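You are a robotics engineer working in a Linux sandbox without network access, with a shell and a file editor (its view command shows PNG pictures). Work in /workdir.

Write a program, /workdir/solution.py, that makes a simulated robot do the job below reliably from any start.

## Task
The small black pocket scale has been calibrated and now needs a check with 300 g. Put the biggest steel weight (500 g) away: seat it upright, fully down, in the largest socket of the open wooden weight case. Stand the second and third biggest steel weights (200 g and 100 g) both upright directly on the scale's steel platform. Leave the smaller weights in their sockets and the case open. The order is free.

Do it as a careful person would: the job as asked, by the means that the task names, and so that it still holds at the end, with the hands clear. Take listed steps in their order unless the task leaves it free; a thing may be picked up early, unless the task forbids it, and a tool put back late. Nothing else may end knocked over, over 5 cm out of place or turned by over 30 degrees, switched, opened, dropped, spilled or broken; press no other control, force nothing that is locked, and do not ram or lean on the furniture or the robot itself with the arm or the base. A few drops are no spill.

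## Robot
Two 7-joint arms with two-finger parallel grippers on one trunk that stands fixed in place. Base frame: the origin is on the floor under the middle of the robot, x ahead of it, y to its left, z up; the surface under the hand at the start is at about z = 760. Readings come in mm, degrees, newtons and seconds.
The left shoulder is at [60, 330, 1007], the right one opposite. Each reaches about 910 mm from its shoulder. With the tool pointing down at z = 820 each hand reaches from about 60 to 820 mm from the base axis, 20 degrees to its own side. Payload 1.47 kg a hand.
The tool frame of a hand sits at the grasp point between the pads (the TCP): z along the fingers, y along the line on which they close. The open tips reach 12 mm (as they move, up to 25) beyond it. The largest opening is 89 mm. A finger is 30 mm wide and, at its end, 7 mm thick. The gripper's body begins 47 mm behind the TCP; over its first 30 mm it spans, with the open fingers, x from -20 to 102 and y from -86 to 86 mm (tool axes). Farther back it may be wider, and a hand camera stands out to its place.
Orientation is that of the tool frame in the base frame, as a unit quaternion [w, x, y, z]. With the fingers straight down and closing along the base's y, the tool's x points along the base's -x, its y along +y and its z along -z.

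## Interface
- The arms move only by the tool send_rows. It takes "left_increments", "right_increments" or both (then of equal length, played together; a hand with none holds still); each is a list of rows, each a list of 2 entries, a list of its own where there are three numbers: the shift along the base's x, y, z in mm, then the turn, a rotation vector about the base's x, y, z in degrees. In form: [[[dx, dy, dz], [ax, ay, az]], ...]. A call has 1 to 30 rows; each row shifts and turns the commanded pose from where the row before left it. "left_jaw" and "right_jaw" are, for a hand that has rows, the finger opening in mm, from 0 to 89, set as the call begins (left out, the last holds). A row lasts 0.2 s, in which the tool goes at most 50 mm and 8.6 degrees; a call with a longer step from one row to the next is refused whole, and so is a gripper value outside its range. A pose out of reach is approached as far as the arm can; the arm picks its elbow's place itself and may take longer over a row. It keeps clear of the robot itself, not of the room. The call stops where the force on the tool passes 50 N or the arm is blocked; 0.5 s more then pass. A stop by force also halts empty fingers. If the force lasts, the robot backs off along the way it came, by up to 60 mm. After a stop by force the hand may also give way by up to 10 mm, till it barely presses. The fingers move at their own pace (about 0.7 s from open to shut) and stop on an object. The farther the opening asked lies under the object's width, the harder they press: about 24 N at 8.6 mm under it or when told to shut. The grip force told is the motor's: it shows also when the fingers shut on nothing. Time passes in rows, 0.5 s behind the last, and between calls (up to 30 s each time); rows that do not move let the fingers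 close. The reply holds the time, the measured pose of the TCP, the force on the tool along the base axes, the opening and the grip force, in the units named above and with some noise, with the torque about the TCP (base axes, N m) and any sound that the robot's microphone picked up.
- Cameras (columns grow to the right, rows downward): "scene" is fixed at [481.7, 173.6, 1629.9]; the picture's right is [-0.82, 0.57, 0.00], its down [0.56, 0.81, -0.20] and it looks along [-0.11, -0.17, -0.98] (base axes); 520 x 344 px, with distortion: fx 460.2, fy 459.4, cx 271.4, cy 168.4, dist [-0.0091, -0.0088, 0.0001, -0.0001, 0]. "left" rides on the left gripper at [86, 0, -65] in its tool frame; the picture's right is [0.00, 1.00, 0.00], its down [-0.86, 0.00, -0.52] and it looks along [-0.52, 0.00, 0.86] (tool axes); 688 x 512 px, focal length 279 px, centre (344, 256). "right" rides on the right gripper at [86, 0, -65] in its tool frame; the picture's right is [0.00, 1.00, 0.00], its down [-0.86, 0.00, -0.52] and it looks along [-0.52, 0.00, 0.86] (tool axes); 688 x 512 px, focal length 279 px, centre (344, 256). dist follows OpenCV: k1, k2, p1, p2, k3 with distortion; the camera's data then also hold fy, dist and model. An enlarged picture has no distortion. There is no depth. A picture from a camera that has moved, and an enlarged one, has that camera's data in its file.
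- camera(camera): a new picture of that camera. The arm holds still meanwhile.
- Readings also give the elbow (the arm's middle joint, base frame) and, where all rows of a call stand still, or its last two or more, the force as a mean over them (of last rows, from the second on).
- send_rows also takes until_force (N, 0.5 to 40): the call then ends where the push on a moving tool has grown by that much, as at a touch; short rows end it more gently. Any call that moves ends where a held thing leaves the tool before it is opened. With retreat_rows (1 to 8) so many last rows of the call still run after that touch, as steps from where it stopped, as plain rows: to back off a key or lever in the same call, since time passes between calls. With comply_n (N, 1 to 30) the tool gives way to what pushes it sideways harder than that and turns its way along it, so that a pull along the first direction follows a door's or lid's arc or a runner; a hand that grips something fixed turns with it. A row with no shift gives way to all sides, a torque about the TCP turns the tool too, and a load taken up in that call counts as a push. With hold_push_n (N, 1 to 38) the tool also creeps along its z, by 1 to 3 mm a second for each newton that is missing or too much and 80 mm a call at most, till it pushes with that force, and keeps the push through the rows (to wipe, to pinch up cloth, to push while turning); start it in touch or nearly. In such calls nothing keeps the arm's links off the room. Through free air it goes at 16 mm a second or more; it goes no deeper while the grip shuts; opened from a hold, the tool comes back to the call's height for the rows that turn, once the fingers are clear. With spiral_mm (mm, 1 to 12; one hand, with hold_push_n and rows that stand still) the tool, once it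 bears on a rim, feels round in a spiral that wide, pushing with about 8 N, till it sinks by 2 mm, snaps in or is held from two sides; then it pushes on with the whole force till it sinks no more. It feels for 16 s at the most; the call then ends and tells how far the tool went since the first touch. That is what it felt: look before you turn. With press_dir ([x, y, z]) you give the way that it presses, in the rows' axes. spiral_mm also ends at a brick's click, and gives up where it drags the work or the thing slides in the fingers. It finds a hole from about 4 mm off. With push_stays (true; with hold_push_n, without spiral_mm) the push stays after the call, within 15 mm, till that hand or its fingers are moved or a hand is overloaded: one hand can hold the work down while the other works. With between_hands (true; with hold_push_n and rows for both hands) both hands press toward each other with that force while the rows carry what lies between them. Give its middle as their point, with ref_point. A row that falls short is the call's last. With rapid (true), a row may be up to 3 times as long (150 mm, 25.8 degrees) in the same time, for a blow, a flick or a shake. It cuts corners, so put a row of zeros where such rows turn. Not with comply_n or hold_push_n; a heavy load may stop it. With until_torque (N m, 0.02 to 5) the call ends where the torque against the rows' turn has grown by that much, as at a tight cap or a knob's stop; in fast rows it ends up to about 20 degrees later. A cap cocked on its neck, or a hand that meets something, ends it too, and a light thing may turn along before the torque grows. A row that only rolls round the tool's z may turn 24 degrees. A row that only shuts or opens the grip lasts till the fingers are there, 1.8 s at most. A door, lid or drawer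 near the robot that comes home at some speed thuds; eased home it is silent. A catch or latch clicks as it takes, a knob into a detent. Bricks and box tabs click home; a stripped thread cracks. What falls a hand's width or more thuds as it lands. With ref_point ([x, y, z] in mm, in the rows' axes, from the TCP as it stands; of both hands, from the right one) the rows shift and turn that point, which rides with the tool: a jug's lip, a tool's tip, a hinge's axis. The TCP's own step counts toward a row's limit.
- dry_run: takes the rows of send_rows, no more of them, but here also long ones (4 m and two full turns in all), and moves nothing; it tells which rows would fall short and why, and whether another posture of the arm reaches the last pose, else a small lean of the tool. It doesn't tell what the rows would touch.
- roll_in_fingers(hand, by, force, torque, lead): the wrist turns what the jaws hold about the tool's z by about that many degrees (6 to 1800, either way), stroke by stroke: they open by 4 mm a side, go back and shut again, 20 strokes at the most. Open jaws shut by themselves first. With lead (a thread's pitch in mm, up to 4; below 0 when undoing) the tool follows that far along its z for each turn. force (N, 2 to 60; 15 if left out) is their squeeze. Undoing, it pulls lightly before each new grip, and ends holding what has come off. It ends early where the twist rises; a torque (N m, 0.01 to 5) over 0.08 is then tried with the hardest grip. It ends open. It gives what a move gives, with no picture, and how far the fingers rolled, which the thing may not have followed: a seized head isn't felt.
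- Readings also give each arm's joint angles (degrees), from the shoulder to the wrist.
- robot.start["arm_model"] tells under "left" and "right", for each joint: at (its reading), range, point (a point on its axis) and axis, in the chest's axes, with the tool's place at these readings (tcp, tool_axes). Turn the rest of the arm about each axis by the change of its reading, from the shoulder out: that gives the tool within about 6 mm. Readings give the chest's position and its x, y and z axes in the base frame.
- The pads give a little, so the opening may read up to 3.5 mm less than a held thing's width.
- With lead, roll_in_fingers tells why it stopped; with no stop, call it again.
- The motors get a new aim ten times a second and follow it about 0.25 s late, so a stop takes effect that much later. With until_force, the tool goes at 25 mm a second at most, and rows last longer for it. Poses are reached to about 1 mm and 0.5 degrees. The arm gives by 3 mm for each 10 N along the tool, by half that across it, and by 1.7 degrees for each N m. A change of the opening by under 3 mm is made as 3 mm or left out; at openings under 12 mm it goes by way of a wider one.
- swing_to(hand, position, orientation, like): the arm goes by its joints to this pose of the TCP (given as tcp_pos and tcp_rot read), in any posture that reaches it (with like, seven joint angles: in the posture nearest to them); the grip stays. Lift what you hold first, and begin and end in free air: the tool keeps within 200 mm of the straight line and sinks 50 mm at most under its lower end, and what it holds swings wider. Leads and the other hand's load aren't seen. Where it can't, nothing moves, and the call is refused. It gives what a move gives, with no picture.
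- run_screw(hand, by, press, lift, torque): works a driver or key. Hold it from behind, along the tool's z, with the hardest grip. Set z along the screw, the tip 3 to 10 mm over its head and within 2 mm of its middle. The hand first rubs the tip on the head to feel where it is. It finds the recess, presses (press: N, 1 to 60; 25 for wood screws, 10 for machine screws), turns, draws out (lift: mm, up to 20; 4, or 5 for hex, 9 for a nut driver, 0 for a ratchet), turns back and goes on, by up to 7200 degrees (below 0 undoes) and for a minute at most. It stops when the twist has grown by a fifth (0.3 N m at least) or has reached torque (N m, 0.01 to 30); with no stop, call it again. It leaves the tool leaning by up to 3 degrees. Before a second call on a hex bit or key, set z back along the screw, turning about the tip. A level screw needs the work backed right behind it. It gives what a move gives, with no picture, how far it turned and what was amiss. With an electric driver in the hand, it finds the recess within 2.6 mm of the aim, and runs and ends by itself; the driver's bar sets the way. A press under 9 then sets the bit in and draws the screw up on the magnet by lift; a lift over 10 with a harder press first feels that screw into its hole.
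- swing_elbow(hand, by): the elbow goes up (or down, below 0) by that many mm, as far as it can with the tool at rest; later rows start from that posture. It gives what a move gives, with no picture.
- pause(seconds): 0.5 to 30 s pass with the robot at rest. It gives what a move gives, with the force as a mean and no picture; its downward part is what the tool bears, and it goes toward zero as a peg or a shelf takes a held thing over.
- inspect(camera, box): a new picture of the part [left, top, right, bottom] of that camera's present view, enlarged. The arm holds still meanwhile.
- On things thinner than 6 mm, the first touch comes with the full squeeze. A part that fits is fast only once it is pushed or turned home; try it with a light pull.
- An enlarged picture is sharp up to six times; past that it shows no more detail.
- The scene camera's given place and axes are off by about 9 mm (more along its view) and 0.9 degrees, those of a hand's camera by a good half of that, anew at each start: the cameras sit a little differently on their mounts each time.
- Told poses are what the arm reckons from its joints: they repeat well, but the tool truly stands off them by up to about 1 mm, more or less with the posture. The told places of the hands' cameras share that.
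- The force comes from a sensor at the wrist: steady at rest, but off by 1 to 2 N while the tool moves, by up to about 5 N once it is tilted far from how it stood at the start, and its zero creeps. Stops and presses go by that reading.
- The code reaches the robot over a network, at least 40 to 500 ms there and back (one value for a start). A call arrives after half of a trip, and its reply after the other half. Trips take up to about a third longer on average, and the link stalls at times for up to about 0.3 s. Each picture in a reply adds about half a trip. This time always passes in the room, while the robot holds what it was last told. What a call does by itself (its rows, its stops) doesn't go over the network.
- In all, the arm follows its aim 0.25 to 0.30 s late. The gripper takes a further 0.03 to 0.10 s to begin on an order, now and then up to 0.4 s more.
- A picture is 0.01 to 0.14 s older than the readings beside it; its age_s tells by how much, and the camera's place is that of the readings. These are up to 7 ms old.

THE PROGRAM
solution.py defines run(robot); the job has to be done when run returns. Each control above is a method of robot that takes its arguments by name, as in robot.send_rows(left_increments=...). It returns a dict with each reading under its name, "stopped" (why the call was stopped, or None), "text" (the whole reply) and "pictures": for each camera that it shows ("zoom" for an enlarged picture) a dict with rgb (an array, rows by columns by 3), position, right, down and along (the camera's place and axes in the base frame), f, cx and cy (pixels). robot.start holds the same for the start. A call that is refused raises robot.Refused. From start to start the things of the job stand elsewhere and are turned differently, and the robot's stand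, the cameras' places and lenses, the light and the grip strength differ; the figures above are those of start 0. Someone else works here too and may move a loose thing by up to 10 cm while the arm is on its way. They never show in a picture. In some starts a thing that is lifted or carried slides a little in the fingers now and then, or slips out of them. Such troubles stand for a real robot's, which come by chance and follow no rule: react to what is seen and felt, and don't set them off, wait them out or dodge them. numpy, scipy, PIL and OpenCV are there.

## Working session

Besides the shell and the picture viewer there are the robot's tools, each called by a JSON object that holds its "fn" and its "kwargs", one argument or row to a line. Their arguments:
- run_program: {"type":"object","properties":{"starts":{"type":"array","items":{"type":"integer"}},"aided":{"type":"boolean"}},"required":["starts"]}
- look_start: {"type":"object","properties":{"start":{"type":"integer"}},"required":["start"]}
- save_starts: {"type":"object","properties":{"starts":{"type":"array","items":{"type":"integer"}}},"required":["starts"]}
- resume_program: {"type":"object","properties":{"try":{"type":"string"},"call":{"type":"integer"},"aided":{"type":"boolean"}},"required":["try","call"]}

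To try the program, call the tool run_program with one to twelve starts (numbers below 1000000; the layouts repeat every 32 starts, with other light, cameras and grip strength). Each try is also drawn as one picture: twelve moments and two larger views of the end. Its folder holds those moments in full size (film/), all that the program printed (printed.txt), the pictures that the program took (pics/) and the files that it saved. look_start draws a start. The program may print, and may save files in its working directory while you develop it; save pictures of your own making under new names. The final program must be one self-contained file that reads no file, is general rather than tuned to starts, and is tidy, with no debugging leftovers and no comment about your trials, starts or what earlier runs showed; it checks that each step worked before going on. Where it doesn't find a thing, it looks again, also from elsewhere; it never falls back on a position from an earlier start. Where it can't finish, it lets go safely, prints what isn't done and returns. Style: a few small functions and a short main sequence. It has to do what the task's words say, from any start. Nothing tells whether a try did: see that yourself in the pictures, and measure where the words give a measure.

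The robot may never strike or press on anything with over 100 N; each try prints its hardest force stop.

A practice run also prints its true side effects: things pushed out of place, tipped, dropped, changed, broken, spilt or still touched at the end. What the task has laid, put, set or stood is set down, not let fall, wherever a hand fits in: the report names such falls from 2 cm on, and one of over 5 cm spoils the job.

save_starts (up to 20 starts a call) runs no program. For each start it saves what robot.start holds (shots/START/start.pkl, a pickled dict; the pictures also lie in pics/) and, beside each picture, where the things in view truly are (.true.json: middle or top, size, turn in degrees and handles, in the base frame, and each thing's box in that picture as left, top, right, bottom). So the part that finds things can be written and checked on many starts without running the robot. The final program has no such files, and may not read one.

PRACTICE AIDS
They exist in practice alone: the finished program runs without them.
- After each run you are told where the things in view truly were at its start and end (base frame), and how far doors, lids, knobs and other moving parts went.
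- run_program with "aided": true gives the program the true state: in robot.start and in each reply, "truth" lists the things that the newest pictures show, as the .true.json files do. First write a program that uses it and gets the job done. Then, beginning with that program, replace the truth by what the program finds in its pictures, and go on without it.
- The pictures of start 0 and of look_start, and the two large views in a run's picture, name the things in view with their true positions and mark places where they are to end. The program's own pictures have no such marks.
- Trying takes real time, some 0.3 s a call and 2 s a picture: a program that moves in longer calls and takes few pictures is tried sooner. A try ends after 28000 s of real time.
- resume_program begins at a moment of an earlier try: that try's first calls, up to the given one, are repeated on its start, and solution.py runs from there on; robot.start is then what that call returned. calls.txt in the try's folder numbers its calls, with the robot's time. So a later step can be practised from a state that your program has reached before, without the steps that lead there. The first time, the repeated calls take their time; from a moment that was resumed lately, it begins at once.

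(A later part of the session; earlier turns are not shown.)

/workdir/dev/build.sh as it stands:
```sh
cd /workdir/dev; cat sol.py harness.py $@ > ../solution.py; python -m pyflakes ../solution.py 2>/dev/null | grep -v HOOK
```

```bash
cd /workdir/dev; cat harness.py; cat rep.py; cat rep2.py; cat lib.py; cat ed.py
```

```text
# ---- dev harness
import pickle, traceback, time
np.set_printoptions(precision=2, suppress=True, linewidth=200)
_LOG = open("log.txt", "w"); _SHOTS = []; _T = {}
def log(*a): print(*[round(float(x), 2) if isinstance(x, (float, np.floating)) else x for x in a], file=_LOG, flush=True)
def _truth(r):
    for t in r.get("truth") or []:
        c = np.array(t.get("centre", t.get("top"))); n = t["name"]
        if "twenty" in n or "key" in n or "dish" in n: continue
        if n not in _T and "weight" in n or n in _T and (np.abs(c - _T[n]["c"]).max() > 1.5 or abs(t.get("tilt", 0) - _T[n].get("tilt", 0)) > 1): log("      TRUE", n, c, t.get("yaw"), t.get("tilt"))
        t["c"] = c; _T[n] = t
class _Robot:
    def __init__(s, robot): s.robot, s.start, s.Refused, s.last = robot, robot.start, robot.Refused, robot.start; _truth(robot.start)
    def __getattr__(s, name):
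        def call(**kw):
            if "HOOK" in globals():
                r = HOOK(s, name, kw)
                if r is not None: return r
            try: r = getattr(s.robot, name)(**kw)
            except s.Refused as e: log("   REFUSED", name, str(e)[:200]); raise
            side = kw.get("hand") or kw.get("camera") or ("left" if "left_increments" in kw else "right")
            if name in ("camera", "inspect"):
                _truth(r); p = dict(list(r["pictures"].values())[0]); p["png"] = cv2.imencode(".png", p.pop("rgb"))[1]
                if side != "scene": p.update(tcp=np.array(s.last[side + "_tcp_pos"]), rot=np.roll(s.last[side + "_tcp_rot"], -1), width=s.last[side + "_grip_width"])
                p.update(tag=len(_SHOTS), side=side, truth={k: dict(v) for k, v in _T.items()}); _SHOTS.append(p); log("   look", p["tag"])
            elif name == "dry_run": log("   dry", r["text"][:200].replace("\n", " "))
            else:
                s.last = r; opt = {k: v for k, v in kw.items() if "incre" not in k and k != "hand"}
                log(f"   {r['clock']:6.1f} {name[:5]} {side[0]}", r[side + "_tcp_pos"], "F", r[side + "_wrist_force"], "w", r[side + "_grip_width"], "J", *[round(j) for j in r[side + "_joint angles"]], opt or "", (r["stopped"] or "")[:75], *[l[:200] for l in r["text"].splitlines() if "out of reach" in l])
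                _truth(r)
            return r
        return call
_run = run
def run(robot):
    try: _run(_Robot(robot))
    except Exception: log(traceback.format_exc()); print("CRASH")
    finally: pickle.dump(_SHOTS, open("shots.pkl", "wb"))
import sys,glob,re
for d in sorted(glob.glob(f'/workdir/runs/{sys.argv[1]}_*'),key=lambda d:int(d.split('start')[1])):
    L=open(d+'/log.txt').read().splitlines(); print('==',d.split('/')[-1])
    for l in L:
        if re.search(sys.argv[2] if len(sys.argv)>2 else r'^(calib|table|lower|TROUBLE|STOPPED|load|carry|search|grasp|DROP|Trace|\w+Error)|REFUSED',l): print('  ',l[:170])
import sys,glob,re
for d in sorted(glob.glob(f'/workdir/runs/{sys.argv[1]}*'),key=lambda d:int(d.split('start')[1])):
    L=open(d+'/log.txt').read().splitlines(); print('==',d.split('/')[-1]); T={}
    for l in L:
        m=re.match(r'\s+TRUE (\w+).*?(\[.*)',l)
        if m: T[{'calibration':'500','two':'200','hundred':'100'}.get(m[1],m[1])]=re.sub(r'\s+',' ',m[2]).replace('. ',' ').replace('.]',']')
        l=re.sub(r'\s+',' ',l)
        if l.startswith(('search','examine')): print('  ',l,'| true',T.get(l.split()[1]))
        elif re.search(r'^(TROUBLE|STOPPED|DROP|Trace|\w+Error)|REFUSED',l): print('  ',l[:150])
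        elif l.startswith('grasp') and not re.match(r'grasp 2.5 \[-(15|20)\. +-?0\.',l): print('  ',l[:120])
        elif l.startswith('carry') and float(l.split()[1])>30: print('  ',l)
import numpy as np, cv2, data, importlib, sys
import sol
from sol import *
sol.log=lambda *a:None
np.set_printoptions(precision=2,suppress=True,linewidth=200)
def calib_of(run):
    for l in open(f'/workdir/runs/{run}/log.txt'):
        if l.startswith('calib'): return np.array(l[l.index('[')+1:l.index(']')].split(),float)
def view_of(S,k,err):
    s=S[k]; return View(s,(s['tcp'],Rot.from_quat(s['rot']),s['width'])).mount(err)
def draw(im,view,outline,pose,col,z=1,o=(0,0)):
    p,t,seen=outline(np.atleast_2d(np.array(pose,float)),view); px=view.pixels(p[0]); seen=np.broadcast_to(seen,p.shape[:2])[0]
    for q,s in zip(px,seen):
        if s>0.3: cv2.circle(im,tuple(int(round(16*c)) for c in ((q-o+0.5)*z-0.5)),16*max(1,z//3),col,-1,cv2.LINE_AA,4)
def crop(view,point,r=60,z=4):
    c=np.round(view.pixels(np.array(point,float))).astype(int); o=c-r
    im=cv2.copyMakeBorder(view.rgb,400,400,400,400,0)[o[1]+400:o[1]+400+2*r,o[0]+400:o[0]+400+2*r]
    return cv2.resize(im,None,fx=z,fy=z,interpolation=cv2.INTER_CUBIC),o
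import glob,re
NAMES={38:'calibration weight',28:'two hundred gram weight',22:'hundred gram weight'}
class FakeRobot:
    start={f'{s}_{k}':v for s in('left','right') for k,v in(('tcp_pos',[0,0,0]),('tcp_rot',[0,0,1,0]),('grip_width',80),('joint angles',[0]*7))}
def events(run):
    """yields (line, look index, state) for each log line"""
    b=Bench(FakeRobot()); k=-1
    for l in open(f'/workdir/runs/{run}/log.txt'):
        l=l.rstrip()
        if l.startswith('   look'): k=int(l.split()[1])
        vec=lambda: np.array(l[l.index('[')+1:l.index(']')].split(),float)
        if l.startswith('find'):
            t=b.things[l.split()[1]]
            if float(l.split()[-1])>t.least_score: t.pose=vec()
        if l.startswith('table'): b.table=vec()[2]; b.things['scale'].pose=vec(); b.things['case'].pose[2]=b.table
        yield l,k,b
s=open('sol.py').read()
def rep(a,b,n=1):
    global s
    assert s.count(a)==n,(s.count(a),a)
    s=s.replace(a,b)
def between(a,b,new):
    global s
    i=s.index(a); j=s.index(b,i) if b else len(s)
    s=s[:i]+new+s[j:]
def save(): open('sol.py','w').write(s)
```

```bash
cd /workdir/dev; sh build.sh drop.py; echo built
```

```text
built
```

{"fn": "run_program", "kwargs": {
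  "starts": [1,7,16,3],
  "aided": true
}}

```text
start 1: the program ran to its end; ended at 640 s after 338 calls; force stops 0; side effects: none; picture: runs/021_start1/film.png
truly, at the start (base frame, mm): calibration weight middle [634.0, 44.0, 814.0], turned -90.0 degrees; five hundred gram socket top [623.0, -127.0, 766.0], turned -90.0 degrees; two hundred gram weight middle [623.0, -174.0, 790.0], turned -109.0 degrees; pocket scale platform top [634.0, 44.0, 781.0], turned -90.0 degrees; hundred gram weight middle [623.0, -214.0, 788.0], turned -98.0 degrees; tare key middle [571.0, 24.0, 780.0], slid to -0.0 (shut 0.0, open 1.0); mode key middle [578.0, 24.0, 779.0], slid to -0.0 (shut 0.0, open 1.0); pocket scale middle [620.0, 44.0, 771.0], turned -90.0 degrees; case hook middle [581.0, -209.0, 775.0], turned to 70.0 degrees (shut 0.0, open 70.0); fifty gram weight middle [623.0, -248.0, 787.0], turned -87.0 degrees; twenty gram weight middle [623.0, -277.0, 787.0], turned -76.0 degrees; weight case middle [620.0, -226.0, 773.0], turned -90.0 degrees; twenty gram weight middle [623.0, -304.0, 787.0], turned -65.0 degrees; weight case lid middle [690.0, -226.0, 820.0], turned to 92.0 degrees (shut 0.0, open 92.0); ten gram weight middle [623.0, -330.0, 787.0], turned -54.0 degrees; weighing dish middle [755.0, 325.0, 771.0], turned -90.0 degrees
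truly, at the end (base frame, mm): calibration weight middle [624.0, -127.0, 799.0], turned -71.0 degrees; five hundred gram socket top [623.0, -127.0, 766.0], turned -90.0 degrees; two hundred gram weight middle [653.0, 43.0, 806.0], turned -111.0 degrees; pocket scale platform top [634.0, 44.0, 781.0], turned -90.0 degrees; hundred gram weight middle [617.0, 45.0, 801.0], turned -96.0 degrees; mode key middle [578.0, 24.0, 779.0], slid to -0.0 (shut 0.0, open 1.0); power key middle [584.0, 24.0, 779.0], slid to -0.0 (shut 0.0, open 1.0); tare key middle [571.0, 24.0, 779.0], slid to -0.0 (shut 0.0, open 1.0); pocket scale middle [620.0, 44.0, 771.0], turned -90.0 degrees; case hook middle [582.0, -209.0, 775.0], turned to 70.0 degrees (shut 0.0, open 70.0); weight case lid middle [691.0, -226.0, 820.0], turned to 92.0 degrees (shut 0.0, open 92.0); weight case middle [620.0, -226.0, 773.0], turned -90.0 degrees; fifty gram weight middle [623.0, -248.0, 787.0], turned -87.0 degrees; woven mat middle [880.0, 30.0, 761.0], its own corners [[715.0, 260.0, 761.0], [715.0, -200.0, 761.0], [1045.0, -200.0, 761.0], [1045.0, 260.0, 761.0]], 100% lying open; twenty gram weight middle [623.0, -277.0, 787.0], turned -76.0 degrees; weighing dish middle [755.0, 325.0, 771.0], turned -90.0 degrees
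truly, parts that move: tare key slides from 0 (shut) to 1 (open) mm: -0 at the start, -0 to -0 on the way, -0 at the end; mode key slides from 0 (shut) to 1 (open) mm: -0 at the start, -0 to -0 on the way, -0 at the end; case hook turns from 0 (shut) to 70 (open) degrees: 70 at the start, 70 to 70 on the way, 70 at the end; weight case lid turns from 0 (shut) to 92 (open) degrees: 92 at the start, 92 to 92 on the way, 92 at the end; tester slider slides from 0 (shut) to 20 (open) mm: 0 at the start, 0 to 0 on the way, 0 at the end; power key slides from 0 (shut) to 1 (open) mm: -0 at the start, -0 to -0 on the way, -0 at the end; left work table drawer slides from 0 (shut) to 661 (open) mm: 0 at the start, 0 to 0 on the way, 0 at the end; right work table drawer slides from 0 (shut) to 661 (open) mm: 0 at the start, 0 to 0 on the way, 0 at the end
The 500 g weight: it slipped in the fingers.
The 500 g weight: it slipped in the fingers.
The 500 g weight: it was not there at the last look.
The 500 g weight: it did not go down in its place.
The 200 g weight: it slipped in the fingers.
The 100 g weight: it slipped in the fingers.
The 100 g weight: the held thing left the tool.
The 100 g weight: it slipped in the fingers.
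The 100 g weight: it slipped in the fingers.
Done.

start 7: the program ran to its end; ended at 1669 s after 835 calls; force stops 0; side effects: weight tipped; picture: runs/021_start7/film.png
truly, at the start (base frame, mm): calibration weight middle [584.0, 324.0, 814.0], turned -90.0 degrees; five hundred gram socket top [573.0, 153.0, 766.0], turned -90.0 degrees; two hundred gram weight middle [573.0, 106.0, 790.0], turned -109.0 degrees; pocket scale platform top [584.0, 324.0, 781.0], turned -90.0 degrees; hundred gram weight middle [573.0, 67.0, 788.0], turned -98.0 degrees; twenty gram weight middle [573.0, 3.0, 787.0], turned -76.0 degrees; twenty gram weight middle [573.0, -24.0, 787.0], turned -65.0 degrees; fifty gram weight middle [573.0, 33.0, 787.0], turned -87.0 degrees; weight case lid middle [641.0, 54.0, 820.0], turned to 92.0 degrees (shut 0.0, open 92.0); ten gram weight middle [573.0, -50.0, 787.0], turned -54.0 degrees; case hook middle [531.0, 71.0, 775.0], turned to 70.0 degrees (shut 0.0, open 70.0); weight case middle [570.0, 54.0, 773.0], turned -90.0 degrees; tester slider middle [695.0, -187.0, 777.0], slid to 0.0 (shut 0.0, open 20.0)
truly, at the end (base frame, mm): calibration weight middle [573.0, 153.0, 799.0], turned -176.0 degrees; five hundred gram socket top [573.0, 153.0, 766.0], turned -90.0 degrees; two hundred gram weight middle [519.0, 95.0, 788.0], turned -110.0 degrees; pocket scale platform top [584.0, 324.0, 781.0], turned -90.0 degrees; hundred gram weight middle [573.0, 67.0, 788.0], turned -98.0 degrees; twenty gram weight middle [573.0, -24.0, 787.0], turned -65.0 degrees; twenty gram weight middle [573.0, 3.0, 787.0], turned -76.0 degrees; ten gram weight middle [573.0, -50.0, 787.0], turned -54.0 degrees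; fifty gram weight middle [573.0, 32.0, 787.0], turned -87.0 degrees; case hook middle [532.0, 71.0, 775.0], turned to 70.0 degrees (shut 0.0, open 70.0); weight case middle [570.0, 54.0, 773.0], turned -90.0 degrees; weight case lid middle [641.0, 54.0, 820.0], turned to 92.0 degrees (shut 0.0, open 92.0); tester slider middle [695.0, -187.0, 777.0], slid to 0.0 (shut 0.0, open 20.0); battery tester middle [716.0, -220.0, 770.0], turned -90.0 degrees; pocket scale middle [570.0, 324.0, 771.0], turned -90.0 degrees; wash bowl middle [550.0, -505.0, 788.0], turned -90.0 degrees
truly, parts that move: weight case lid turns from 0 (shut) to 92 (open) degrees: 92 at the start, 92 to 92 on the way, 92 at the end; case hook turns from 0 (shut) to 70 (open) degrees: 70 at the start, 70 to 70 on the way, 70 at the end; tester slider slides from 0 (shut) to 20 (open) mm: 0 at the start, 0 to 0 on the way, 0 at the end; tare key slides from 0 (shut) to 1 (open) mm: -0 at the start, -0 to -0 on the way, -0 at the end; mode key slides from 0 (shut) to 1 (open) mm: -0 at the start, -0 to -0 on the way, -0 at the end; power key slides from 0 (shut) to 1 (open) mm: -0 at the start, -0 to -0 on the way, -0 at the end; right balance pan turns from 0 (shut) to 8 (open) degrees: 0 at the start, 0 to 0 on the way, 0 at the end; right check rod turns from 0 (shut) to 9 (open) degrees: 0 at the start, 0 to 0 on the way, 0 at the end
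The 500 g weight: it slipped in the fingers.
The 500 g weight: it slipped in the fingers.
The 500 g weight: it did not go down in its place.
The 500 g weight: it did not go down in its place.
The 500 g weight: it did not go down in its place.
The 500 g weight: it did not go down in its place.
The 200 g weight: it slipped in the fingers.
The 200 g weight: it was not there at the last look.
The 200 g weight: the fingers find no room around it.
The 200 g weight: the fingers find no room around it.
The 200 g weight: the fingers find no room around it.
The 200 g weight: the fingers find no room around it.
The 200 g weight: the fingers find no room around it.
The 200 g weight: the fingers find no room around it.
The 200 g weight: the fingers find no room around it.
The 200 g weight: the fingers find no room around it.
The 200 g weight: the fingers find no room around it.
The 200 g weight: the fingers find no room around it.
The 200 g weight: the fingers find no room around it.
The 200 g weight: the fingers find no room around it.
The 200 g weight: the fingers find no room around it.
The 200 g weight: the fingers find no room around it.
The 200 g weight: the fingers find no room around it.
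The 200 g weight: the fingers find no room around it.
The 200 g weight: the fingers find no room around it.
The 200 g weight: the fingers did not close on it.
The 200 g weight: the fingers find no room around it.
The 200 g weight: the fingers find no room around it.
The 200 g weight: the fingers find no room around it.
The 200 g weight: the fingers find no room around it.
Stopped: the 200 g weight could not be brought to its place.
Not in place: the 200 g weight, the 100 g weight.

start 16: the program ran to its end; ended at 1659 s after 1416 calls; force stops 0; side effects: none; picture: runs/021_start16/film.png
truly, at the start (base frame, mm): calibration weight middle [684.0, 80.0, 814.0], turned -90.0 degrees; five hundred gram socket top [673.0, -91.0, 766.0], turned -90.0 degrees; two hundred gram weight middle [673.0, -138.0, 790.0], turned -109.0 degrees; pocket scale platform top [684.0, 80.0, 781.0], turned -90.0 degrees; hundred gram weight middle [673.0, -177.0, 788.0], turned -98.0 degrees; pocket scale middle [670.0, 80.0, 771.0], turned -90.0 degrees
truly, at the end (base frame, mm): calibration weight middle [673.0, -92.0, 799.0], turned -85.0 degrees; five hundred gram socket top [673.0, -91.0, 766.0], turned -90.0 degrees; two hundred gram weight middle [700.0, 78.0, 806.0], turned -106.0 degrees; pocket scale platform top [684.0, 80.0, 781.0], turned -90.0 degrees; hundred gram weight middle [666.0, 80.0, 801.0], turned 123.0 degrees; power key middle [634.0, 60.0, 779.0], slid to -0.0 (shut 0.0, open 1.0); mode key middle [628.0, 60.0, 779.0], slid to -0.0 (shut 0.0, open 1.0); tare key middle [621.0, 60.0, 779.0], slid to -0.0 (shut 0.0, open 1.0); pocket scale middle [670.0, 80.0, 771.0], turned -90.0 degrees; case hook middle [631.0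, -173.0, 775.0], turned to 70.0 degrees (shut 0.0, open 70.0); weighing dish middle [805.0, 275.0, 771.0], turned -90.0 degrees; weight case lid middle [741.0, -190.0, 820.0], turned to 92.0 degrees (shut 0.0, open 92.0); weight case middle [670.0, -190.0, 773.0], turned -90.0 degrees; fifty gram weight middle [673.0, -212.0, 787.0], turned -87.0 degrees; twenty gram weight middle [673.0, -241.0, 787.0], turned -76.0 degrees; woven mat middle [930.0, -20.0, 761.0], its own corners [[765.0, 210.0, 761.0], [765.0, -250.0, 761.0], [1095.0, -250.0, 761.0], [1095.0, 210.0, 761.0]], 100% lying open
truly, parts that move: case hook turns from 0 (shut) to 70 (open) degrees: 70 at the start, 70 to 70 on the way, 70 at the end; weight case lid turns from 0 (shut) to 92 (open) degrees: 92 at the start, 92 to 92 on the way, 92 at the end; tare key slides from 0 (shut) to 1 (open) mm: -0 at the start, -0 to -0 on the way, -0 at the end; mode key slides from 0 (shut) to 1 (open) mm: -0 at the start, -0 to -0 on the way, -0 at the end; power key slides from 0 (shut) to 1 (open) mm: -0 at the start, -0 to -0 on the way, -0 at the end; left work table drawer slides from 0 (shut) to 661 (open) mm: 0 at the start, 0 to 0 on the way, 0 at the end; right work table drawer slides from 0 (shut) to 661 (open) mm: 0 at the start, 0 to 0 on the way, 0 at the end; tester slider slides from 0 (shut) to 20 (open) mm: 0 at the start, 0 to 0 on the way, 0 at the end
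The 500 g weight: it slipped in the fingers.
The 200 g weight: it slipped in the fingers.
The 200 g weight: it slipped in the fingers.
The 100 g weight: it slipped in the fingers.
The 100 g weight: it slipped in the fingers.
The 100 g weight: the fingers find no room around it.
The 100 g weight: it slipped in the fingers.
The 100 g weight: the fingers find no room around it.
The 100 g weight: the fingers find no room around it.
The 100 g weight: the fingers find no room around it.
The 100 g weight: it slipped in the fingers.
The 100 g weight: the fingers find no room around it.
Done.

start 3: the program ran to its end; ended at 1689 s after 826 calls; force stops 0; side effects: weight tipped; weight on the floor; weight was dropped, not set down; picture: runs/021_start3/film.png
truly, at the start (base frame, mm): calibration weight middle [452.0, 100.0, 814.0], turned -90.0 degrees; five hundred gram socket top [441.0, -71.0, 766.0], turned -90.0 degrees; two hundred gram weight middle [441.0, -118.0, 790.0], turned -109.0 degrees; pocket scale platform top [452.0, 100.0, 781.0], turned -90.0 degrees; hundred gram weight middle [441.0, -157.0, 788.0], turned -98.0 degrees; weight case lid middle [509.0, -170.0, 820.0], turned to 92.0 degrees (shut 0.0, open 92.0); fifty gram weight middle [441.0, -191.0, 787.0], turned -87.0 degrees; case hook middle [399.0, -153.0, 775.0], turned to 70.0 degrees (shut 0.0, open 70.0); twenty gram weight middle [441.0, -221.0, 787.0], turned -76.0 degrees; twenty gram weight middle [441.0, -248.0, 787.0], turned -65.0 degrees; weight case middle [438.0, -170.0, 773.0], turned -90.0 degrees; tare key middle [389.0, 80.0, 779.0], slid to -0.0 (shut 0.0, open 1.0); mode key middle [396.0, 80.0, 779.0], slid to -0.0 (shut 0.0, open 1.0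); power key middle [402.0, 80.0, 779.0], slid to -0.0 (shut 0.0, open 1.0); ten gram weight middle [441.0, -274.0, 787.0], turned -54.0 degrees; pocket scale middle [438.0, 100.0, 771.0], turned -90.0 degrees
truly, at the end (base frame, mm): calibration weight middle [441.0, -70.0, 799.0], turned -90.0 degrees; five hundred gram socket top [441.0, -71.0, 766.0], turned -90.0 degrees; two hundred gram weight middle [189.0, -477.0, 14.0], turned -160.0 degrees; pocket scale platform top [452.0, 100.0, 781.0], turned -90.0 degrees; hundred gram weight middle [441.0, -159.0, 788.0], turned -98.0 degrees; case hook middle [399.0, -153.0, 775.0], turned to 70.0 degrees (shut 0.0, open 70.0); fifty gram weight middle [441.0, -192.0, 787.0], turned -87.0 degrees; twenty gram weight middle [441.0, -221.0, 787.0], turned -76.0 degrees; twenty gram weight middle [441.0, -248.0, 787.0], turned -65.0 degrees; weight case middle [438.0, -170.0, 773.0], turned -90.0 degrees; ten gram weight middle [441.0, -274.0, 787.0], turned -54.0 degrees; weight case lid middle [508.0, -170.0, 820.0], turned to 92.0 degrees (shut 0.0, open 92.0); tare key middle [389.0, 80.0, 780.0], slid to -0.0 (shut 0.0, open 1.0); mode key middle [396.0, 80.0, 780.0], slid to -0.0 (shut 0.0, open 1.0); power key middle [402.0, 80.0, 780.0], slid to -0.0 (shut 0.0, open 1.0); pocket scale middle [438.0, 100.0, 771.0], turned -90.0 degrees
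truly, parts that move: weight case lid turns from 0 (shut) to 92 (open) degrees: 92 at the start, 92 to 92 on the way, 92 at the end; case hook turns from 0 (shut) to 70 (open) degrees: 70 at the start, 70 to 70 on the way, 70 at the end; tare key slides from 0 (shut) to 1 (open) mm: -0 at the start, -0 to -0 on the way, -0 at the end; mode key slides from 0 (shut) to 1 (open) mm: -0 at the start, -0 to -0 on the way, -0 at the end; power key slides from 0 (shut) to 1 (open) mm: -0 at the start, -0 to -0 on the way, -0 at the end; left work table drawer slides from 0 (shut) to 661 (open) mm: 0 at the start, 0 to 0 on the way, 0 at the end; tester slider slides from 0 (shut) to 20 (open) mm: 0 at the start, 0 to 0 on the way, 0 at the end; tester needle turns from -44 (shut) to 46 (open) degrees: -44 at the start, -44 to -44 on the way, -44 at the end
The 500 g weight: it slipped in the fingers.
The 500 g weight: it slipped in the fingers.
The 500 g weight: it did not go down in its place.
The 200 g weight: it slipped in the fingers.
The 200 g weight: the fingers find no room around it.
The 200 g weight: the fingers find no room around it.
The 200 g weight: the fingers find no room around it.
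The 200 g weight: the fingers find no room around it.
The 200 g weight: the fingers find no room around it.
The 200 g weight: the fingers find no room around it.
The 200 g weight: the fingers find no room around it.
The 200 g weight: the fingers find no room around it.
The 200 g weight: it was not there at the last look.
The 200 g weight: the fingers find no room around it.
The 200 g weight: it was not there at the last look.
The 200 g weight: the fingers find no room around it.
The 200 g weight: the fingers find no room around it.
The 200 g weight: the fingers find no room around it.
The 200 g weight: the fingers find no room around it.
The 200 g weight: the fingers did not close on it.
The 200 g weight: the fingers did not close on it.
The 200 g weight: the fingers did not close on it.
The 200 g weight: the fingers find no room around it.
The 200 g weight: the fingers did not close on it.
The 200 g weight: the fingers find no room around it.
The 200 g weight: it was not there at the last look.
The 200 g weight: the fingers find no room around it.
Stopped: the 200 g weight could not be brought to its place.
Not in place: the 200 g weight, the 100 g weight.
```

```bash
cd /workdir/dev; python rep2.py 021_start1 | cut -c1-170 | head -150
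```

```text
== 021_start1
   DROP 38 [627.0, 25.3, 848.1]
   TROUBLE 500 g it slipped in the fingers
   examine 500 g [630.07 24.77 813.36 -0.06 -0.14] 0.77 0.0 [633.23 44.21 780.01] | true [631 24 814] -88.0 0
   examine 500 g [629.95 24.38 813.17 0.2 0.1 ] 0.7 0.0 [677.56 54.31 779.01] | true [631 24 814] -88.0 0
   examine 500 g [630.14 24.84 813.3 -0.39 -0.37] 0.73 0.0 [592.56 29.31 779.01] | true [631 24 814] -88.0 0
   examine 500 g [634.69 49.44 817.36 10.56 -10.36] 0.11 0.0 [422.56 194.31 779.01] | true [631 24 814] -88.0 0
   search 500 g [630.07 24.77 813.36 -0.06 -0.14] 0.77 | true [631 24 814] -88.0 0
   DROP 38 [620.6, -71.5, 838.0]
   TROUBLE 500 g it slipped in the fingers
   examine 500 g [592.36 53.41 798.72 -99.1 -9.01] 0.4 0.0 [634.04 44.26 780.01] | true [625 -77 793] -83.0 0
   examine 500 g [623.78 -75.8 791.51 0.11 -0.16] 0.65 0.0 [617.56 -75.69 779.01] | true [625 -77 793] -83.0 0
   examine 500 g [623.44 -76.02 792.12 0.14 -0.26] 0.65 0.0 [572.56 -75.69 779.01] | true [625 -77 793] -83.0 0
   examine 500 g [622.51 32.64 800.57 83.77 -0. ] 0.34 0.0 [677.56 64.31 779.01] | true [625 -77 793] -83.0 0
   search 500 g [623.44 -76.02 792.12 0.14 -0.26] 0.65 | true [625 -77 793] -83.0 0
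   TROUBLE 500 g it was not there at the last look
   examine 500 g [ 592.63 51.82 799.2 -100.4 -3.02] 0.4 0.0 [633.42 43.64 780.01] | true [549 -20 793] -69.0 0
   examine 500 g [547.94 -20.11 791.79 0.68 -0.07] 0.69 0.0 [532.56 -20.69 779.01] | true [549 -20 793] -69.0 0
   examine 500 g [622.72 60.87 800.48 82.33 -0.52] 0.29 0.0 [677.56 64.31 779.01] | true [549 -20 793] -69.0 0
   examine 500 g [547.73 -19.92 792.19 0.5 -0.07] 0.63 0.0 [577.56 -10.69 779.01] | true [549 -20 793] -69.0 0
   search 500 g [547.94 -20.11 791.79 0.68 -0.07] 0.69 | true [549 -20 793] -69.0 0
   TROUBLE 500 g it did not go down in its place
   DROP 28 [594.2, -46.0, 832.0]
   TROUBLE 200 g it slipped in the fingers
   examine 200 g [ 609.08 -195.07 812.42 53.5 1.17] 0.51 0.0 [ 621.74 -174.14 764.51] | true [600 -47 784] -112.0 0
   examine 200 g [598.22 -46.84 784.09 0.58 0. ] 0.68 0.0 [592.56 -45.69 779.01] | true [600 -47 784] -112.0 0
   examine 200 g [598.31 -46.76 783.61 -0.49 0. ] 0.74 0.0 [547.56 -45.69 779.01] | true [600 -47 784] -112.0 0
   examine 200 g [ 620.15 -159.84 809.19 56.92 -1.2 ] 0.43 0.0 [ 662.56 -180.69 779.01] | true [600 -47 784] -112.0 0
   search 200 g [598.31 -46.76 783.61 -0.49 0. ] 0.74 | true [600 -47 784] -112.0 0
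   TROUBLE 100 g it slipped in the fingers
   DROP 22 [593.0, -212.6, 879.5]
   TROUBLE 100 g the held thing left the tool
   examine 100 g [ 612.85 -210.7 804.21 -0.53 0.72] 0.49 0.0 [ 622.08 -213.47 767.01] | true [ 614 -211 805] -96.0 0
   examine 100 g [ 636.08 -121.13 851.01 51.07 4.82] 0.2 0.1 [ 677.56 -125.69 779.01] | true [ 614 -211 805] -96.0 0
   examine 100 g [646.09 68.14 797.94 58.21 -1.7 ] 0.21 0.15 [667.56 54.31 779.01] | true [ 614 -211 805] -96.0 0
   examine 100 g [ 613.34 -210.61 804.62 0.14 -0.19] 0.58 0.0 [ 662.56 -235.69 779.01] | true [ 614 -211 805] -96.0 0
   search 100 g [ 613.34 -210.61 804.62 0.14 -0.19] 0.58 | true [ 614 -211 805] -96.0 0
   DROP 22 [564.7, -120.0, 815.8]
   TROUBLE 100 g it slipped in the fingers
   examine 100 g [ 631.74 -213.3 788.73 52.34 -1.57] 0.56 0.0 [ 622.07 -213.5 767.01] | true [ 568 -121 779] -96.0 0
   examine 100 g [ 566.53 -120.93 779.04 0. 0.12] 0.6 0.0 [ 562.56 -120.69 779.01] | true [ 568 -121 779] -96.0 0
   search 100 g [ 566.53 -120.93 779.04 0. 0.12] 0.6 | true [ 568 -121 779] -96.0 0
   grasp 2.5 [ 0. -0.06 0. ] [-0. 0. 26.76] 36 22
   TROUBLE 100 g it slipped in the fingers
== 021_start16
   grasp 2.5 [-25. -0.22 0. ] [-6.34 0.02 25.7 ] 52 38
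   DROP 38 [671.9, -38.3, 852.0]
   TROUBLE 500 g it slipped in the fingers
   examine 500 g [643.49 85.88 801.17 -97.83 -6.91] 0.34 0.0 [685.25 80.25 781.87] | true [677 -38 793] -86.0 0
   examine 500 g [678.21 -38.26 793.74 -0.42 0.1 ] 0.77 0.0 [663.16 -39.38 780.87] | true [677 -38 793] -86.0 0
   examine 500 g [681.63 84.59 799.82 11.24 -97.33] 0.3 0.0 [728.16 95.62 780.87] | true [677 -38 793] -86.0 0
   examine 500 g [678.48 -38.39 793.29 -0.19 -0.14] 0.8 0.0 [708.16 -39.38 780.87] | true [677 -38 793] -86.0 0
   search 500 g [678.48 -38.39 793.29 -0.19 -0.14] 0.8 | true [677 -38 793] -86.0 0
   grasp 2.5 [-25. -0.06 -0. ] [-6.34 0.01 25.7 ] 52 38
   DROP 28 [666.6, -139.3, 848.1]
   TROUBLE 200 g it slipped in the fingers
   examine 200 g [ 674.5 -139.62 790.46 0.4 0.45] 0.62 0.0 [ 673.78 -138.65 766.37] | true [ 673 -138 790] -109.0 0
   examine 200 g [ 804.92 -337.66 790.63 33.84 -3.22] 0.27 0.06 [ 788.16 -329.38 780.87] | true [ 673 -138 790] -109.0 0
   examine 200 g [ 804.19 -399.9 791.86 33.56 5.07] 0.29 0.05 [ 793.16 -374.38 780.87] | true [ 673 -138 790] -109.0 0
   examine 200 g [ 674.08 -138.44 788.79 0.82 0.74] 0.48 0.0 [ 728.16 -289.38 780.87] | true [ 673 -138 790] -109.0 0
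   search 200 g [ 674.5 -139.62 790.46 0.4 0.45] 0.62 | true [ 673 -138 790] -109.0 0
   DROP 28 [607.3, -115.2, 833.4]
   TROUBLE 200 g it slipped in the fingers
   examine 200 g [ 656.87 -161.01 810.46 48.27 -0.59] 0.51 0.02 [ 672.58 -138.39 766.37] | true [ 612 -114 784] -106.0 0
   examine 200 g [ 612.22 -114.02 783.91 0.1 0.61] 0.8 0.0 [ 608.16 -109.38 780.87] | true [ 612 -114 784] -106.0 0
   examine 200 g [617.53 93.08 796.66 13.21 -94.04] 0.34 0.0 [628.16 85.62 780.87] | true [ 612 -114 784] -106.0 0
   examine 200 g [ 667.14 -152.67 808.07 56.77 -0.28] 0.57 0.0 [ 713.16 -144.38 780.87] | true [ 612 -114 784] -106.0 0
   search 200 g [ 612.22 -114.02 783.91 0.1 0.61] 0.8 | true [ 612 -114 784] -106.0 0
   grasp 2.5 [-25. 0.14 0. ] [-6.34 -0.02 24.9 ] 42 28
   TROUBLE 100 g it slipped in the fingers
   examine 100 g [ 674.02 -178.15 787.3 -0.69 0.46] 0.56 0.0 [ 672.26 -177.73 768.87] | true [ 673 -177 788] -98.0 0
   examine 100 g [ 780.39 -377.48 779.42 42.58 -1.19] 0.3 0.07 [ 788.16 -369.38 780.87] | true [ 673 -177 788] -98.0 0
   examine 100 g [ 819.52 -361.28 779.13 45.79 0.46] 0.44 0.1 [ 783.16 -314.38 780.87] | true [ 673 -177 788] -98.0 0
   examine 100 g [ 674.21 -177.62 786.63 -0.58 -0.16] 0.31 0.0 [ 753.16 -154.38 780.87] | true [ 673 -177 788] -98.0 0
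   search 100 g [ 674.02 -178.15 787.3 -0.69 0.46] 0.56 | true [ 673 -177 788] -98.0 0
   DROP 22 [611.4, -132.1, 842.9]
   TROUBLE 100 g it slipped in the fingers
   examine 100 g [ 676.7 -177.47 802.25 35.51 1.5 ] 0.48 0.01 [ 672.4 -177.48 768.87] | true [621 -99 771] 179.0 90
   examine 100 g [931.21 71.01 784.16 30.51 -4.32] 0.52 0.0 [878.16 125.62 780.87] | true [621 -99 771] 179.0 90
   examine 100 g [1027.26 27.31 783.03 23.79 4.4 ] 0.27 0.0 [973.16 -14.38 780.87] | true [621 -99 771] 179.0 90
   examine 100 g [940.99 84.68 784.03 30.75 -3.51] 0.54 0.0 [898.16 80.62 780.87] | true [621 -99 771] 179.0 90
   search 100 g [940.99 84.68 784.03 30.75 -3.51] 0.54 | true [621 -99 771] 179.0 90
   TROUBLE 100 g the fingers find no room around it
   examine 100 g [ 666.34 -144.74 810.85 35.04 -0.74] 0.51 0.0 [ 672.26 -178.32 768.87] | true [621 -99 771] 179.0 90
   examine 100 g [621.76 -98.97 770.39 -0.13 88.49] 0.54 0.0 [618.16 -84.38 780.87] | true [621 -99 771] 179.0 90
   examine 100 g [786.98 -86.86 780.1 36.09 -0.28] 0.24 0.0 [758.16 -94.38 780.87] | true [621 -99 771] 179.0 90
   examine 100 g [621.32 67.97 792.32 1.8 -89.37] 0.45 0.0 [628.16 45.62 780.87] | true [621 -99 771] 179.0 90
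   search 100 g [621.76 -98.97 770.39 -0.13 88.49] 0.54 | true [621 -99 771] 179.0 90
   grasp 2.5 [0. 0.08 0. ] [-7. -0.01 17. ] 52.28 38.28
   DROP 38 [656.5, -21.1, 823.9]
   TROUBLE 100 g it slipped in the fingers
   examine 100 g [948.62 144.4 783.05 34.48 -1.48] 0.61 0.0 [923.16 195.62 780.87] | true [648 -19 771] 155.0 90
   examine 100 g [1036.45 42.95 769.12 7.81 91.22] 0.62 0.0 [988.16 15.62 780.87] | true [648 -19 771] 155.0 90
   examine 100 g [931.01 289.41 772.24 -55.92 -56.52] 0.57 0.0 [983.16 245.62 780.87] | true [648 -19 771] 155.0 90
   examine 100 g [707.73 130.49 782.2 35. 0.24] 0.32 0.0 [698.16 145.62 780.87] | true [648 -19 771] 155.0 90
   search 100 g [1036.45 42.95 769.12 7.81 91.22] 0.62 | true [648 -19 771] 155.0 90
   TROUBLE 100 g the fingers find no room around it
   examine 100 g [1021.88 42.64 772.11 6.09 80.16] 0.58 0.0 [998.16 0.62 780.87] | true [648 -19 771] 155.0 90
   examine 100 g [799.56 266.81 774.36 107.58 -40.57] 0.7 0.0 [768.16 315.62 780.87] | true [648 -19 771] 155.0 90
   examine 100 g [957.21 150.07 779.89 33.76 -8.26] 0.53 0.0 [913.16 205.62 780.87] | true [648 -19 771] 155.0 90
   examine 100 g [950.84 110.42 779.84 35.58 -4.34] 0.58 0.0 [913.16 70.62 780.87] | true [648 -19 771] 155.0 90
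   search 100 g [799.56 266.81 774.36 107.58 -40.57] 0.7 | true [648 -19 771] 155.0 90
   TROUBLE 100 g the fingers find no room around it
   examine 100 g [ 681.94 -178.24 794.65 42. -0.62] 0.51 0.0 [ 673.02 -176.85 768.87] | true [648 -19 771] 155.0 90
   examine 100 g [955.37 140.1 779.76 14.51 -14.36] 0.43 0.0 [928.16 195.62 780.87] | true [648 -19 771] 155.0 90
   examine 100 g [936.29 65.51 781.78 30.56 1.27] 0.5 0.0 [953.16 10.62 780.87] | true [648 -19 771] 155.0 90
   examine 100 g [946.91 93.49 781.65 31.01 -3.99] 0.52 0.0 [908.16 145.62 780.87] | true [648 -19 771] 155.0 90
   search 100 g [946.91 93.49 781.65 31.01 -3.99] 0.52 | true [648 -19 771] 155.0 90
   TROUBLE 100 g the fingers find no room around it
   examine 100 g [ 682.43 -179.02 795.17 39.54 -2. ] 0.51 0.0 [ 673.74 -178.26 768.87] | true [648 -19 771] 155.0 90
   examine 100 g [648.78 -19.19 771.33 -39.64 -81.58] 0.64 0.0 [633.16 -24.38 780.87] | true [648 -19 771] 155.0 90
   examine 100 g [620.98 65.06 791.33 -3. -88.12] 0.41 0.04 [598.16 80.62 780.87] | true [648 -19 771] 155.0 90
   examine 100 g [832.51 273.07 772.99 49.83 92.29] 0.64 0.05 [858.16 255.62 780.87] | true [648 -19 771] 155.0 90
   search 100 g [648.78 -19.19 771.33 -39.64 -81.58] 0.64 | true [648 -19 771] 155.0 90
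   grasp 2.5 [ 0. -25.91 0. ] [-0. 0. 17.] 46.28 38.28
   examine 100 g [ 681.93 -178.21 794.02 46.65 0.08] 0.53 0.0 [ 673.33 -178.06 768.87] | true [672 -6 771] 84.0 90
   examine 100 g [673.2 -6.93 770.88 -89.89 0.51] 0.67 0.0 [653.16 -9.38 780.87] | true [672 -6 771] 84.0 90
   examine 100 g [673.24 -6.95 770.7 -89.78 0.06] 0.66 0.0 [698.16 -9.38 780.87] | true [672 -6 771] 84.0 90
   examine 100 g [ 682.29 -177.72 793.87 45.3 1.28] 0.55 0.0 [ 718.16 -194.38 780.87] | true [672 -6 771] 84.0 90
   search 100 g [673.2 -6.93 770.88 -89.89 0.51] 0.67 | true [672 -6 771] 84.0 90
   grasp 2.5 [-120. 0.33 -180. ] [-23.41 0.13 17.49] 36 22
   TROUBLE 100 g it slipped in the fingers
   examine 100 g [ 681.85 -178.1 793.5 48. -0.47] 0.53 0.0 [ 673.37 -178.13 768.87] | true [670 62 800] 153.0 0
   examine 100 g [943.54 55.92 785.68 34.85 -4.38] 0.57 0.0 [988.16 5.62 780.87] | true [670 62 800] 153.0 0
   examine 100 g [951.43 64.14 780.24 35.9 -5.89] 0.57 0.0 [898.16 90.62 780.87] | true [670 62 800] 153.0 0
   examine 100 g [946.65 62.65 783.3 34.52 -4.13] 0.58 0.0 [938.16 30.62 780.87] | true [670 62 800] 153.0 0
   search 100 g [946.65 62.65 783.3 34.52 -4.13] 0.58 | true [670 62 800] 153.0 0
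   TROUBLE 100 g the fingers find no room around it
   examine 100 g [ 682.32 -178.09 793.05 47.18 -0.89] 0.54 0.0 [ 673.81 -178.37 768.87] | true [670 62 800] 153.0 0
   examine 100 g [671.74 62.15 800.6 0. -0.67] 0.88 0.0 [673.16 60.62 780.87] | true [670 62 800] 153.0 0
   examine 100 g [595.66 81.2 782.23 53.11 0.58] 0.44 0.0 [598.16 85.62 780.87] | true [670 62 800] 153.0 0
   examine 100 g [671.43 62.1 800.49 0. -0.37] 0.88 0.0 [718.16 85.62 780.87] | true [670 62 800] 153.0 0
   search 100 g [671.74 62.15 800.6 0. -0.67] 0.88 | true [670 62 800] 153.0 0
   grasp 2.5 [-25. 29.77 0. ] [-5.5 -3.15 24.42] 36 22
```

```bash
cd /workdir/dev; python rep2.py 021_start7 | cut -c1-170 | head -60; python rep2.py 021_start3 | cut -c1-170 | head -40
```

```text
== 021_start7
   DROP 38 [569.7, 192.7, 854.8]
   TROUBLE 500 g it slipped in the fingers
   examine 500 g [583.96 318.23 800.66 2.6 -93.74] 0.53 0.0 [584.04 323.7 781.76] | true [575 241 779] 0.0 90
   examine 500 g [574.23 241.47 779.36 -0.62 89.45] 0.53 0.0 [554.72 225.49 780.76] | true [575 241 779] 0.0 90
   examine 500 g [583.17 325.96 800.14 8.04 -97.41] 0.27 0.0 [624.72 335.49 780.76] | true [575 241 779] 0.0 90
   examine 500 g [574.7 241.01 779.06 0.42 88.02] 0.55 0.0 [564.72 270.49 780.76] | true [575 241 779] 0.0 90
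   search 500 g [574.7 241.01 779.06 0.42 88.02] 0.55 | true [575 241 779] 0.0 90
   grasp 2.5 [60. 89.73 0. ] [ 0.12 24.69 9.49] 46 38
   DROP 38 [512.7, 235.1, 810.8]
   TROUBLE 500 g it slipped in the fingers
   examine 500 g [542.82 332.01 799.69 -97.21 -8.22] 0.38 0.0 [584.06 323.31 781.76] | true [513 212 779] 2.0 90
   examine 500 g [512.37 212.44 778.36 -3.13 88.77] 0.51 0.0 [494.72 205.49 780.76] | true [513 212 779] 2.0 90
   examine 500 g [578.89 337.64 798.65 86.81 17.57] 0.27 0.0 [624.72 340.49 780.76] | true [513 212 779] 2.0 90
   examine 500 g [512.47 212.61 778.21 -4.56 88.9 ] 0.48 0.0 [499.72 250.49 780.76] | true [513 212 779] 2.0 90
   search 500 g [512.37 212.44 778.36 -3.13 88.77] 0.51 | true [513 212 779] 2.0 90
   grasp 2.5 [-120. 87.98 -180. ] [-0.87 24.68 9.49] 52 38
   TROUBLE 500 g it did not go down in its place
   TROUBLE 500 g it did not go down in its place
   TROUBLE 500 g it did not go down in its place
   examine 500 g [541.81 333.69 802.06 -95.39 -9.05] 0.38 0.0 [583.19 324.2 781.76] | true [576 239 793] -175.0 0
   examine 500 g [575.55 238.45 792.53 0.1 -0.38] 0.79 0.0 [569.72 240.49 780.76] | true [576 239 793] -175.0 0
   examine 500 g [575.87 238.4 792.49 -0.26 -0.69] 0.79 0.0 [524.72 200.49 780.76] | true [576 239 793] -175.0 0
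   examine 500 g [583.54 323.22 799.11 2.78 93.03] 0.26 0.0 [624.72 335.49 780.76] | true [576 239 793] -175.0 0
   search 500 g [575.55 238.45 792.53 0.1 -0.38] 0.79 | true [576 239 793] -175.0 0
   TROUBLE 500 g it did not go down in its place
   DROP 28 [511.2, 113.6, 842.4]
   TROUBLE 200 g it slipped in the fingers
   examine 200 g [520.72 97.44 787.22 5.57 -42.7 ] 0.45 0.0 [571.22 106.34 766.26] | true [519 95 788] -110.0 38
   examine 200 g [550.57 62.23 810.54 40.67 -0.99] 0.48 0.0 [514.72 115.49 780.76] | true [519 95 788] -110.0 38
   examine 200 g [688.68 -61.66 785.05 -44.72 5.49] 0.26 0.0 [664.72 -19.51 780.76] | true [519 95 788] -110.0 38
   examine 200 g [690.83 108.15 789.43 33.73 -4.4 ] 0.17 0.0 [664.72 55.49 780.76] | true [519 95 788] -110.0 38
   search 200 g [550.57 62.23 810.54 40.67 -0.99] 0.48 | true [519 95 788] -110.0 38
   grasp 2.5 [20. -1.4 0. ] [12.69 -0.31 22.89] 42 28
   TROUBLE 200 g it was not there at the last look
   examine 200 g [518.7 96.07 786.65 10.13 -38.85] 0.6 0.0 [572.21 105.41 766.26] | true [519 95 788] -110.0 38
   examine 200 g [550.56 77.76 810.25 42.12 3.59] 0.44 0.0 [519.72 115.49 780.76] | true [519 95 788] -110.0 38
   examine 200 g [833.99 541.11 775.14 28.82 99.1 ] 0.32 0.02 [844.72 505.49 780.76] | true [519 95 788] -110.0 38
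   examine 200 g [576.11 105.14 790.66 16.89 -2.51] 0.27 0.0 [384.72 425.49 780.76] | true [519 95 788] -110.0 38
   search 200 g [518.7 96.07 786.65 10.13 -38.85] 0.6 | true [519 95 788] -110.0 38
   TROUBLE 200 g the fingers find no room around it
   examine 200 g [521.15 96.93 786.24 7.03 -42.14] 0.45 0.0 [571.63 106.27 766.26] | true [519 95 788] -110.0 38
   examine 200 g [569.67 87.21 810.65 41.65 2.53] 0.44 0.0 [519.72 115.49 780.76] | true [519 95 788] -110.0 38
   examine 200 g [577. 103.63 794.58 18.75 -5.47] 0.32 0.0 [384.72 410.49 780.76] | true [519 95 788] -110.0 38
   examine 200 g [519.86 97.43 787.52 8.63 -42.44] 0.42 0.0 [529.72 70.49 780.76] | true [519 95 788] -110.0 38
   search 200 g [521.15 96.93 786.24 7.03 -42.14] 0.45 | true [519 95 788] -110.0 38
   TROUBLE 200 g the fingers find no room around it
   examine 200 g [521.32 98.33 788.03 4.53 -45.96] 0.45 0.0 [571.68 106.77 766.26] | true [519 95 788] -110.0 38
   examine 200 g [564.48 84.9 813.52 42.13 -0. ] 0.42 0.0 [514.72 115.49 780.76] | true [519 95 788] -110.0 38
   examine 200 g [505.14 85.66 778.01 58.37 46.65] 0.37 0.0 [469.72 100.49 780.76] | true [519 95 788] -110.0 38
   examine 200 g [518.68 95.86 786.91 10.72 -38.03] 0.47 0.0 [529.72 70.49 780.76] | true [519 95 788] -110.0 38
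   search 200 g [518.68 95.86 786.91 10.72 -38.03] 0.47 | true [519 95 788] -110.0 38
   TROUBLE 200 g the fingers find no room around it
   examine 200 g [520.53 96.38 786.22 8.73 -40.25] 0.46 0.0 [571.67 105.42 766.26] | true [519 95 788] -110.0 38
   examine 200 g [518.53 96.41 786.9 10.78 -39.78] 0.42 0.0 [519.72 115.49 780.76] | true [519 95 788] -110.0 38
   examine 200 g [502.83 85.61 780.07 40.65 56.61] 0.35 0.0 [474.72 100.49 780.76] | true [519 95 788] -110.0 38
   examine 200 g [518.96 95.32 786.09 10.62 -38.63] 0.48 0.0 [529.72 70.49 780.76] | true [519 95 788] -110.0 38
   search 200 g [518.96 95.32 786.09 10.62 -38.63] 0.48 | true [519 95 788] -110.0 38
   TROUBLE 200 g the fingers find no room around it
   examine 200 g [518.75 95.63 786.85 8.54 -37.71] 0.54 0.03 [571.52 104.83 766.26] | true [519 95 788] -110.0 38
== 021_start3
   DROP 38 [447.7, 95.3, 849.0]
   TROUBLE 500 g it slipped in the fingers
   examine 500 g [452.8 94.79 814.37 -0.28 -0.29] 0.81 0.0 [451.71 98.96 781.37] | true [452 95 814] -90.0 0
   examine 500 g [453.21 94.84 814.28 -0.2 0.4 ] 0.71 0.0 [494.41 117.34 780.37] | true [452 95 814] -90.0 0
   examine 500 g [ 717.69 -308.71 780.14 19.71 99.73] 0.37 0.01 [ 694.41 -322.66 780.37] | true [452 95 814] -90.0 0
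   examine 500 g [451.8 97.3 812.56 -0.35 0.35] 0.39 0.0 [ 474.41 -172.66 780.37] | true [452 95 814] -90.0 0
   search 500 g [452.8 94.79 814.37 -0.28 -0.29] 0.81 | true [452 95 814] -90.0 0
   DROP 38 [447.1, 90.5, 851.0]
   TROUBLE 500 g it slipped in the fingers
   examine 500 g [450.93 90.67 814.81 -0.28 -0.29] 0.84 0.0 [452.03 100.72 781.37] | true [450 91 814] -90.0 0
   examine 500 g [450.77 90.51 814.17 -0.59 -0.42] 0.67 0.0 [494.41 117.34 780.37] | true [450 91 814] -90.0 0
   examine 500 g [451.15 90.51 815.15 0.38 -0.23] 0.76 0.0 [409.41 77.34 780.37] | true [450 91 814] -90.0 0
   examine 500 g [ 717.84 -301.5 779.92 20.43 99.15] 0.21 0.05 [ 704.41 -272.66 780.37] | true [450 91 814] -90.0 0
   search 500 g [450.93 90.67 814.81 -0.28 -0.29] 0.84 | true [450 91 814] -90.0 0
   TROUBLE 500 g it did not go down in its place
   DROP 28 [386.4, -119.0, 857.9]
   TROUBLE 200 g it slipped in the fingers
   examine 200 g [ 430.63 -137.7 810.46 52.2 -3.27] 0.48 0.0 [ 441.74 -118.74 765.87] | true [ 189 -477 14] -160.0 90
   examine 200 g [ 381.35 119.75 795.16 -110.37 5.28] 0.41 0.01 [379.41 97.34 780.37] | true [ 189 -477 14] -160.0 90
   examine 200 g [366.71 341.89 788.09 -25.35 -10.22] 0.18 0.0 [364.41 342.34 780.37] | true [ 189 -477 14] -160.0 90
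   examine 200 g [347.73 330.98 788.48 33.48 6.33] 0.19 0.03 [364.41 292.34 780.37] | true [ 189 -477 14] -160.0 90
   search 200 g [ 430.63 -137.7 810.46 52.2 -3.27] 0.48 | true [ 189 -477 14] -160.0 90
   TROUBLE 200 g the fingers find no room around it
   examine 200 g [ 430.11 -137.48 810.95 56.02 -3.88] 0.45 0.0 [ 441.77 -118.79 765.87] | true [ 189 -477 14] -160.0 90
   examine 200 g [553.93 -96.95 785.84 30.66 -14.81] 0.12 0.05 [529.41 -77.66 780.37] | true [ 189 -477 14] -160.0 90
   examine 200 g [ 442.02 -116.17 791.21 3.02 14.34] 0.12 0.0 [ 534.41 -192.66 780.37] | true [ 189 -477 14] -160.0 90
   examine 200 g [ 440.16 -103.62 808.28 59.99 1.13] 0.46 0.0 [ 484.41 -127.66 780.37] | true [ 189 -477 14] -160.0 90
   search 200 g [ 440.16 -103.62 808.28 59.99 1.13] 0.46 | true [ 189 -477 14] -160.0 90
   TROUBLE 200 g the fingers find no room around it
   examine 200 g [ 430.72 -133.96 809.35 56.2 -5.22] 0.41 0.0 [ 440.37 -119.67 765.87] | true [ 189 -477 14] -160.0 90
   examine 200 g [ 562.52 -107.59 785.95 33.87 3. ] 0.12 0.14 [519.41 -77.66 780.37] | true [ 189 -477 14] -160.0 90
   examine 200 g [ 438.34 -105.58 810.57 60.46 0.05] 0.47 0.0 [ 484.41 -127.66 780.37] | true [ 189 -477 14] -160.0 90
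   examine 200 g [ 438.05 -135.36 808.83 63. -1.21] 0.4 0.0 [ 479.41 -172.66 780.37] | true [ 189 -477 14] -160.0 90
   search 200 g [ 438.34 -105.58 810.57 60.46 0.05] 0.47 | true [ 189 -477 14] -160.0 90
   TROUBLE 200 g the fingers find no room around it
   examine 200 g [ 429.48 -135.39 811.58 54.28 -4.04] 0.45 0.0 [ 441.19 -118.4 765.87] | true [ 189 -477 14] -160.0 90
   examine 200 g [ 553.8 -106.01 788.66 33.51 -6.09] 0.11 0.11 [524.41 -72.66 780.37] | true [ 189 -477 14] -160.0 90
   examine 200 g [391.81 111.61 792.56 -1.95 89.52] 0.28 0.07 [394.41 107.34 780.37] | true [ 189 -477 14] -160.0 90
   examine 200 g [ 443.33 -117.58 794.24 4.8 2.7 ] 0.11 0.0 [ 534.41 -182.66 780.37] | true [ 189 -477 14] -160.0 90
```

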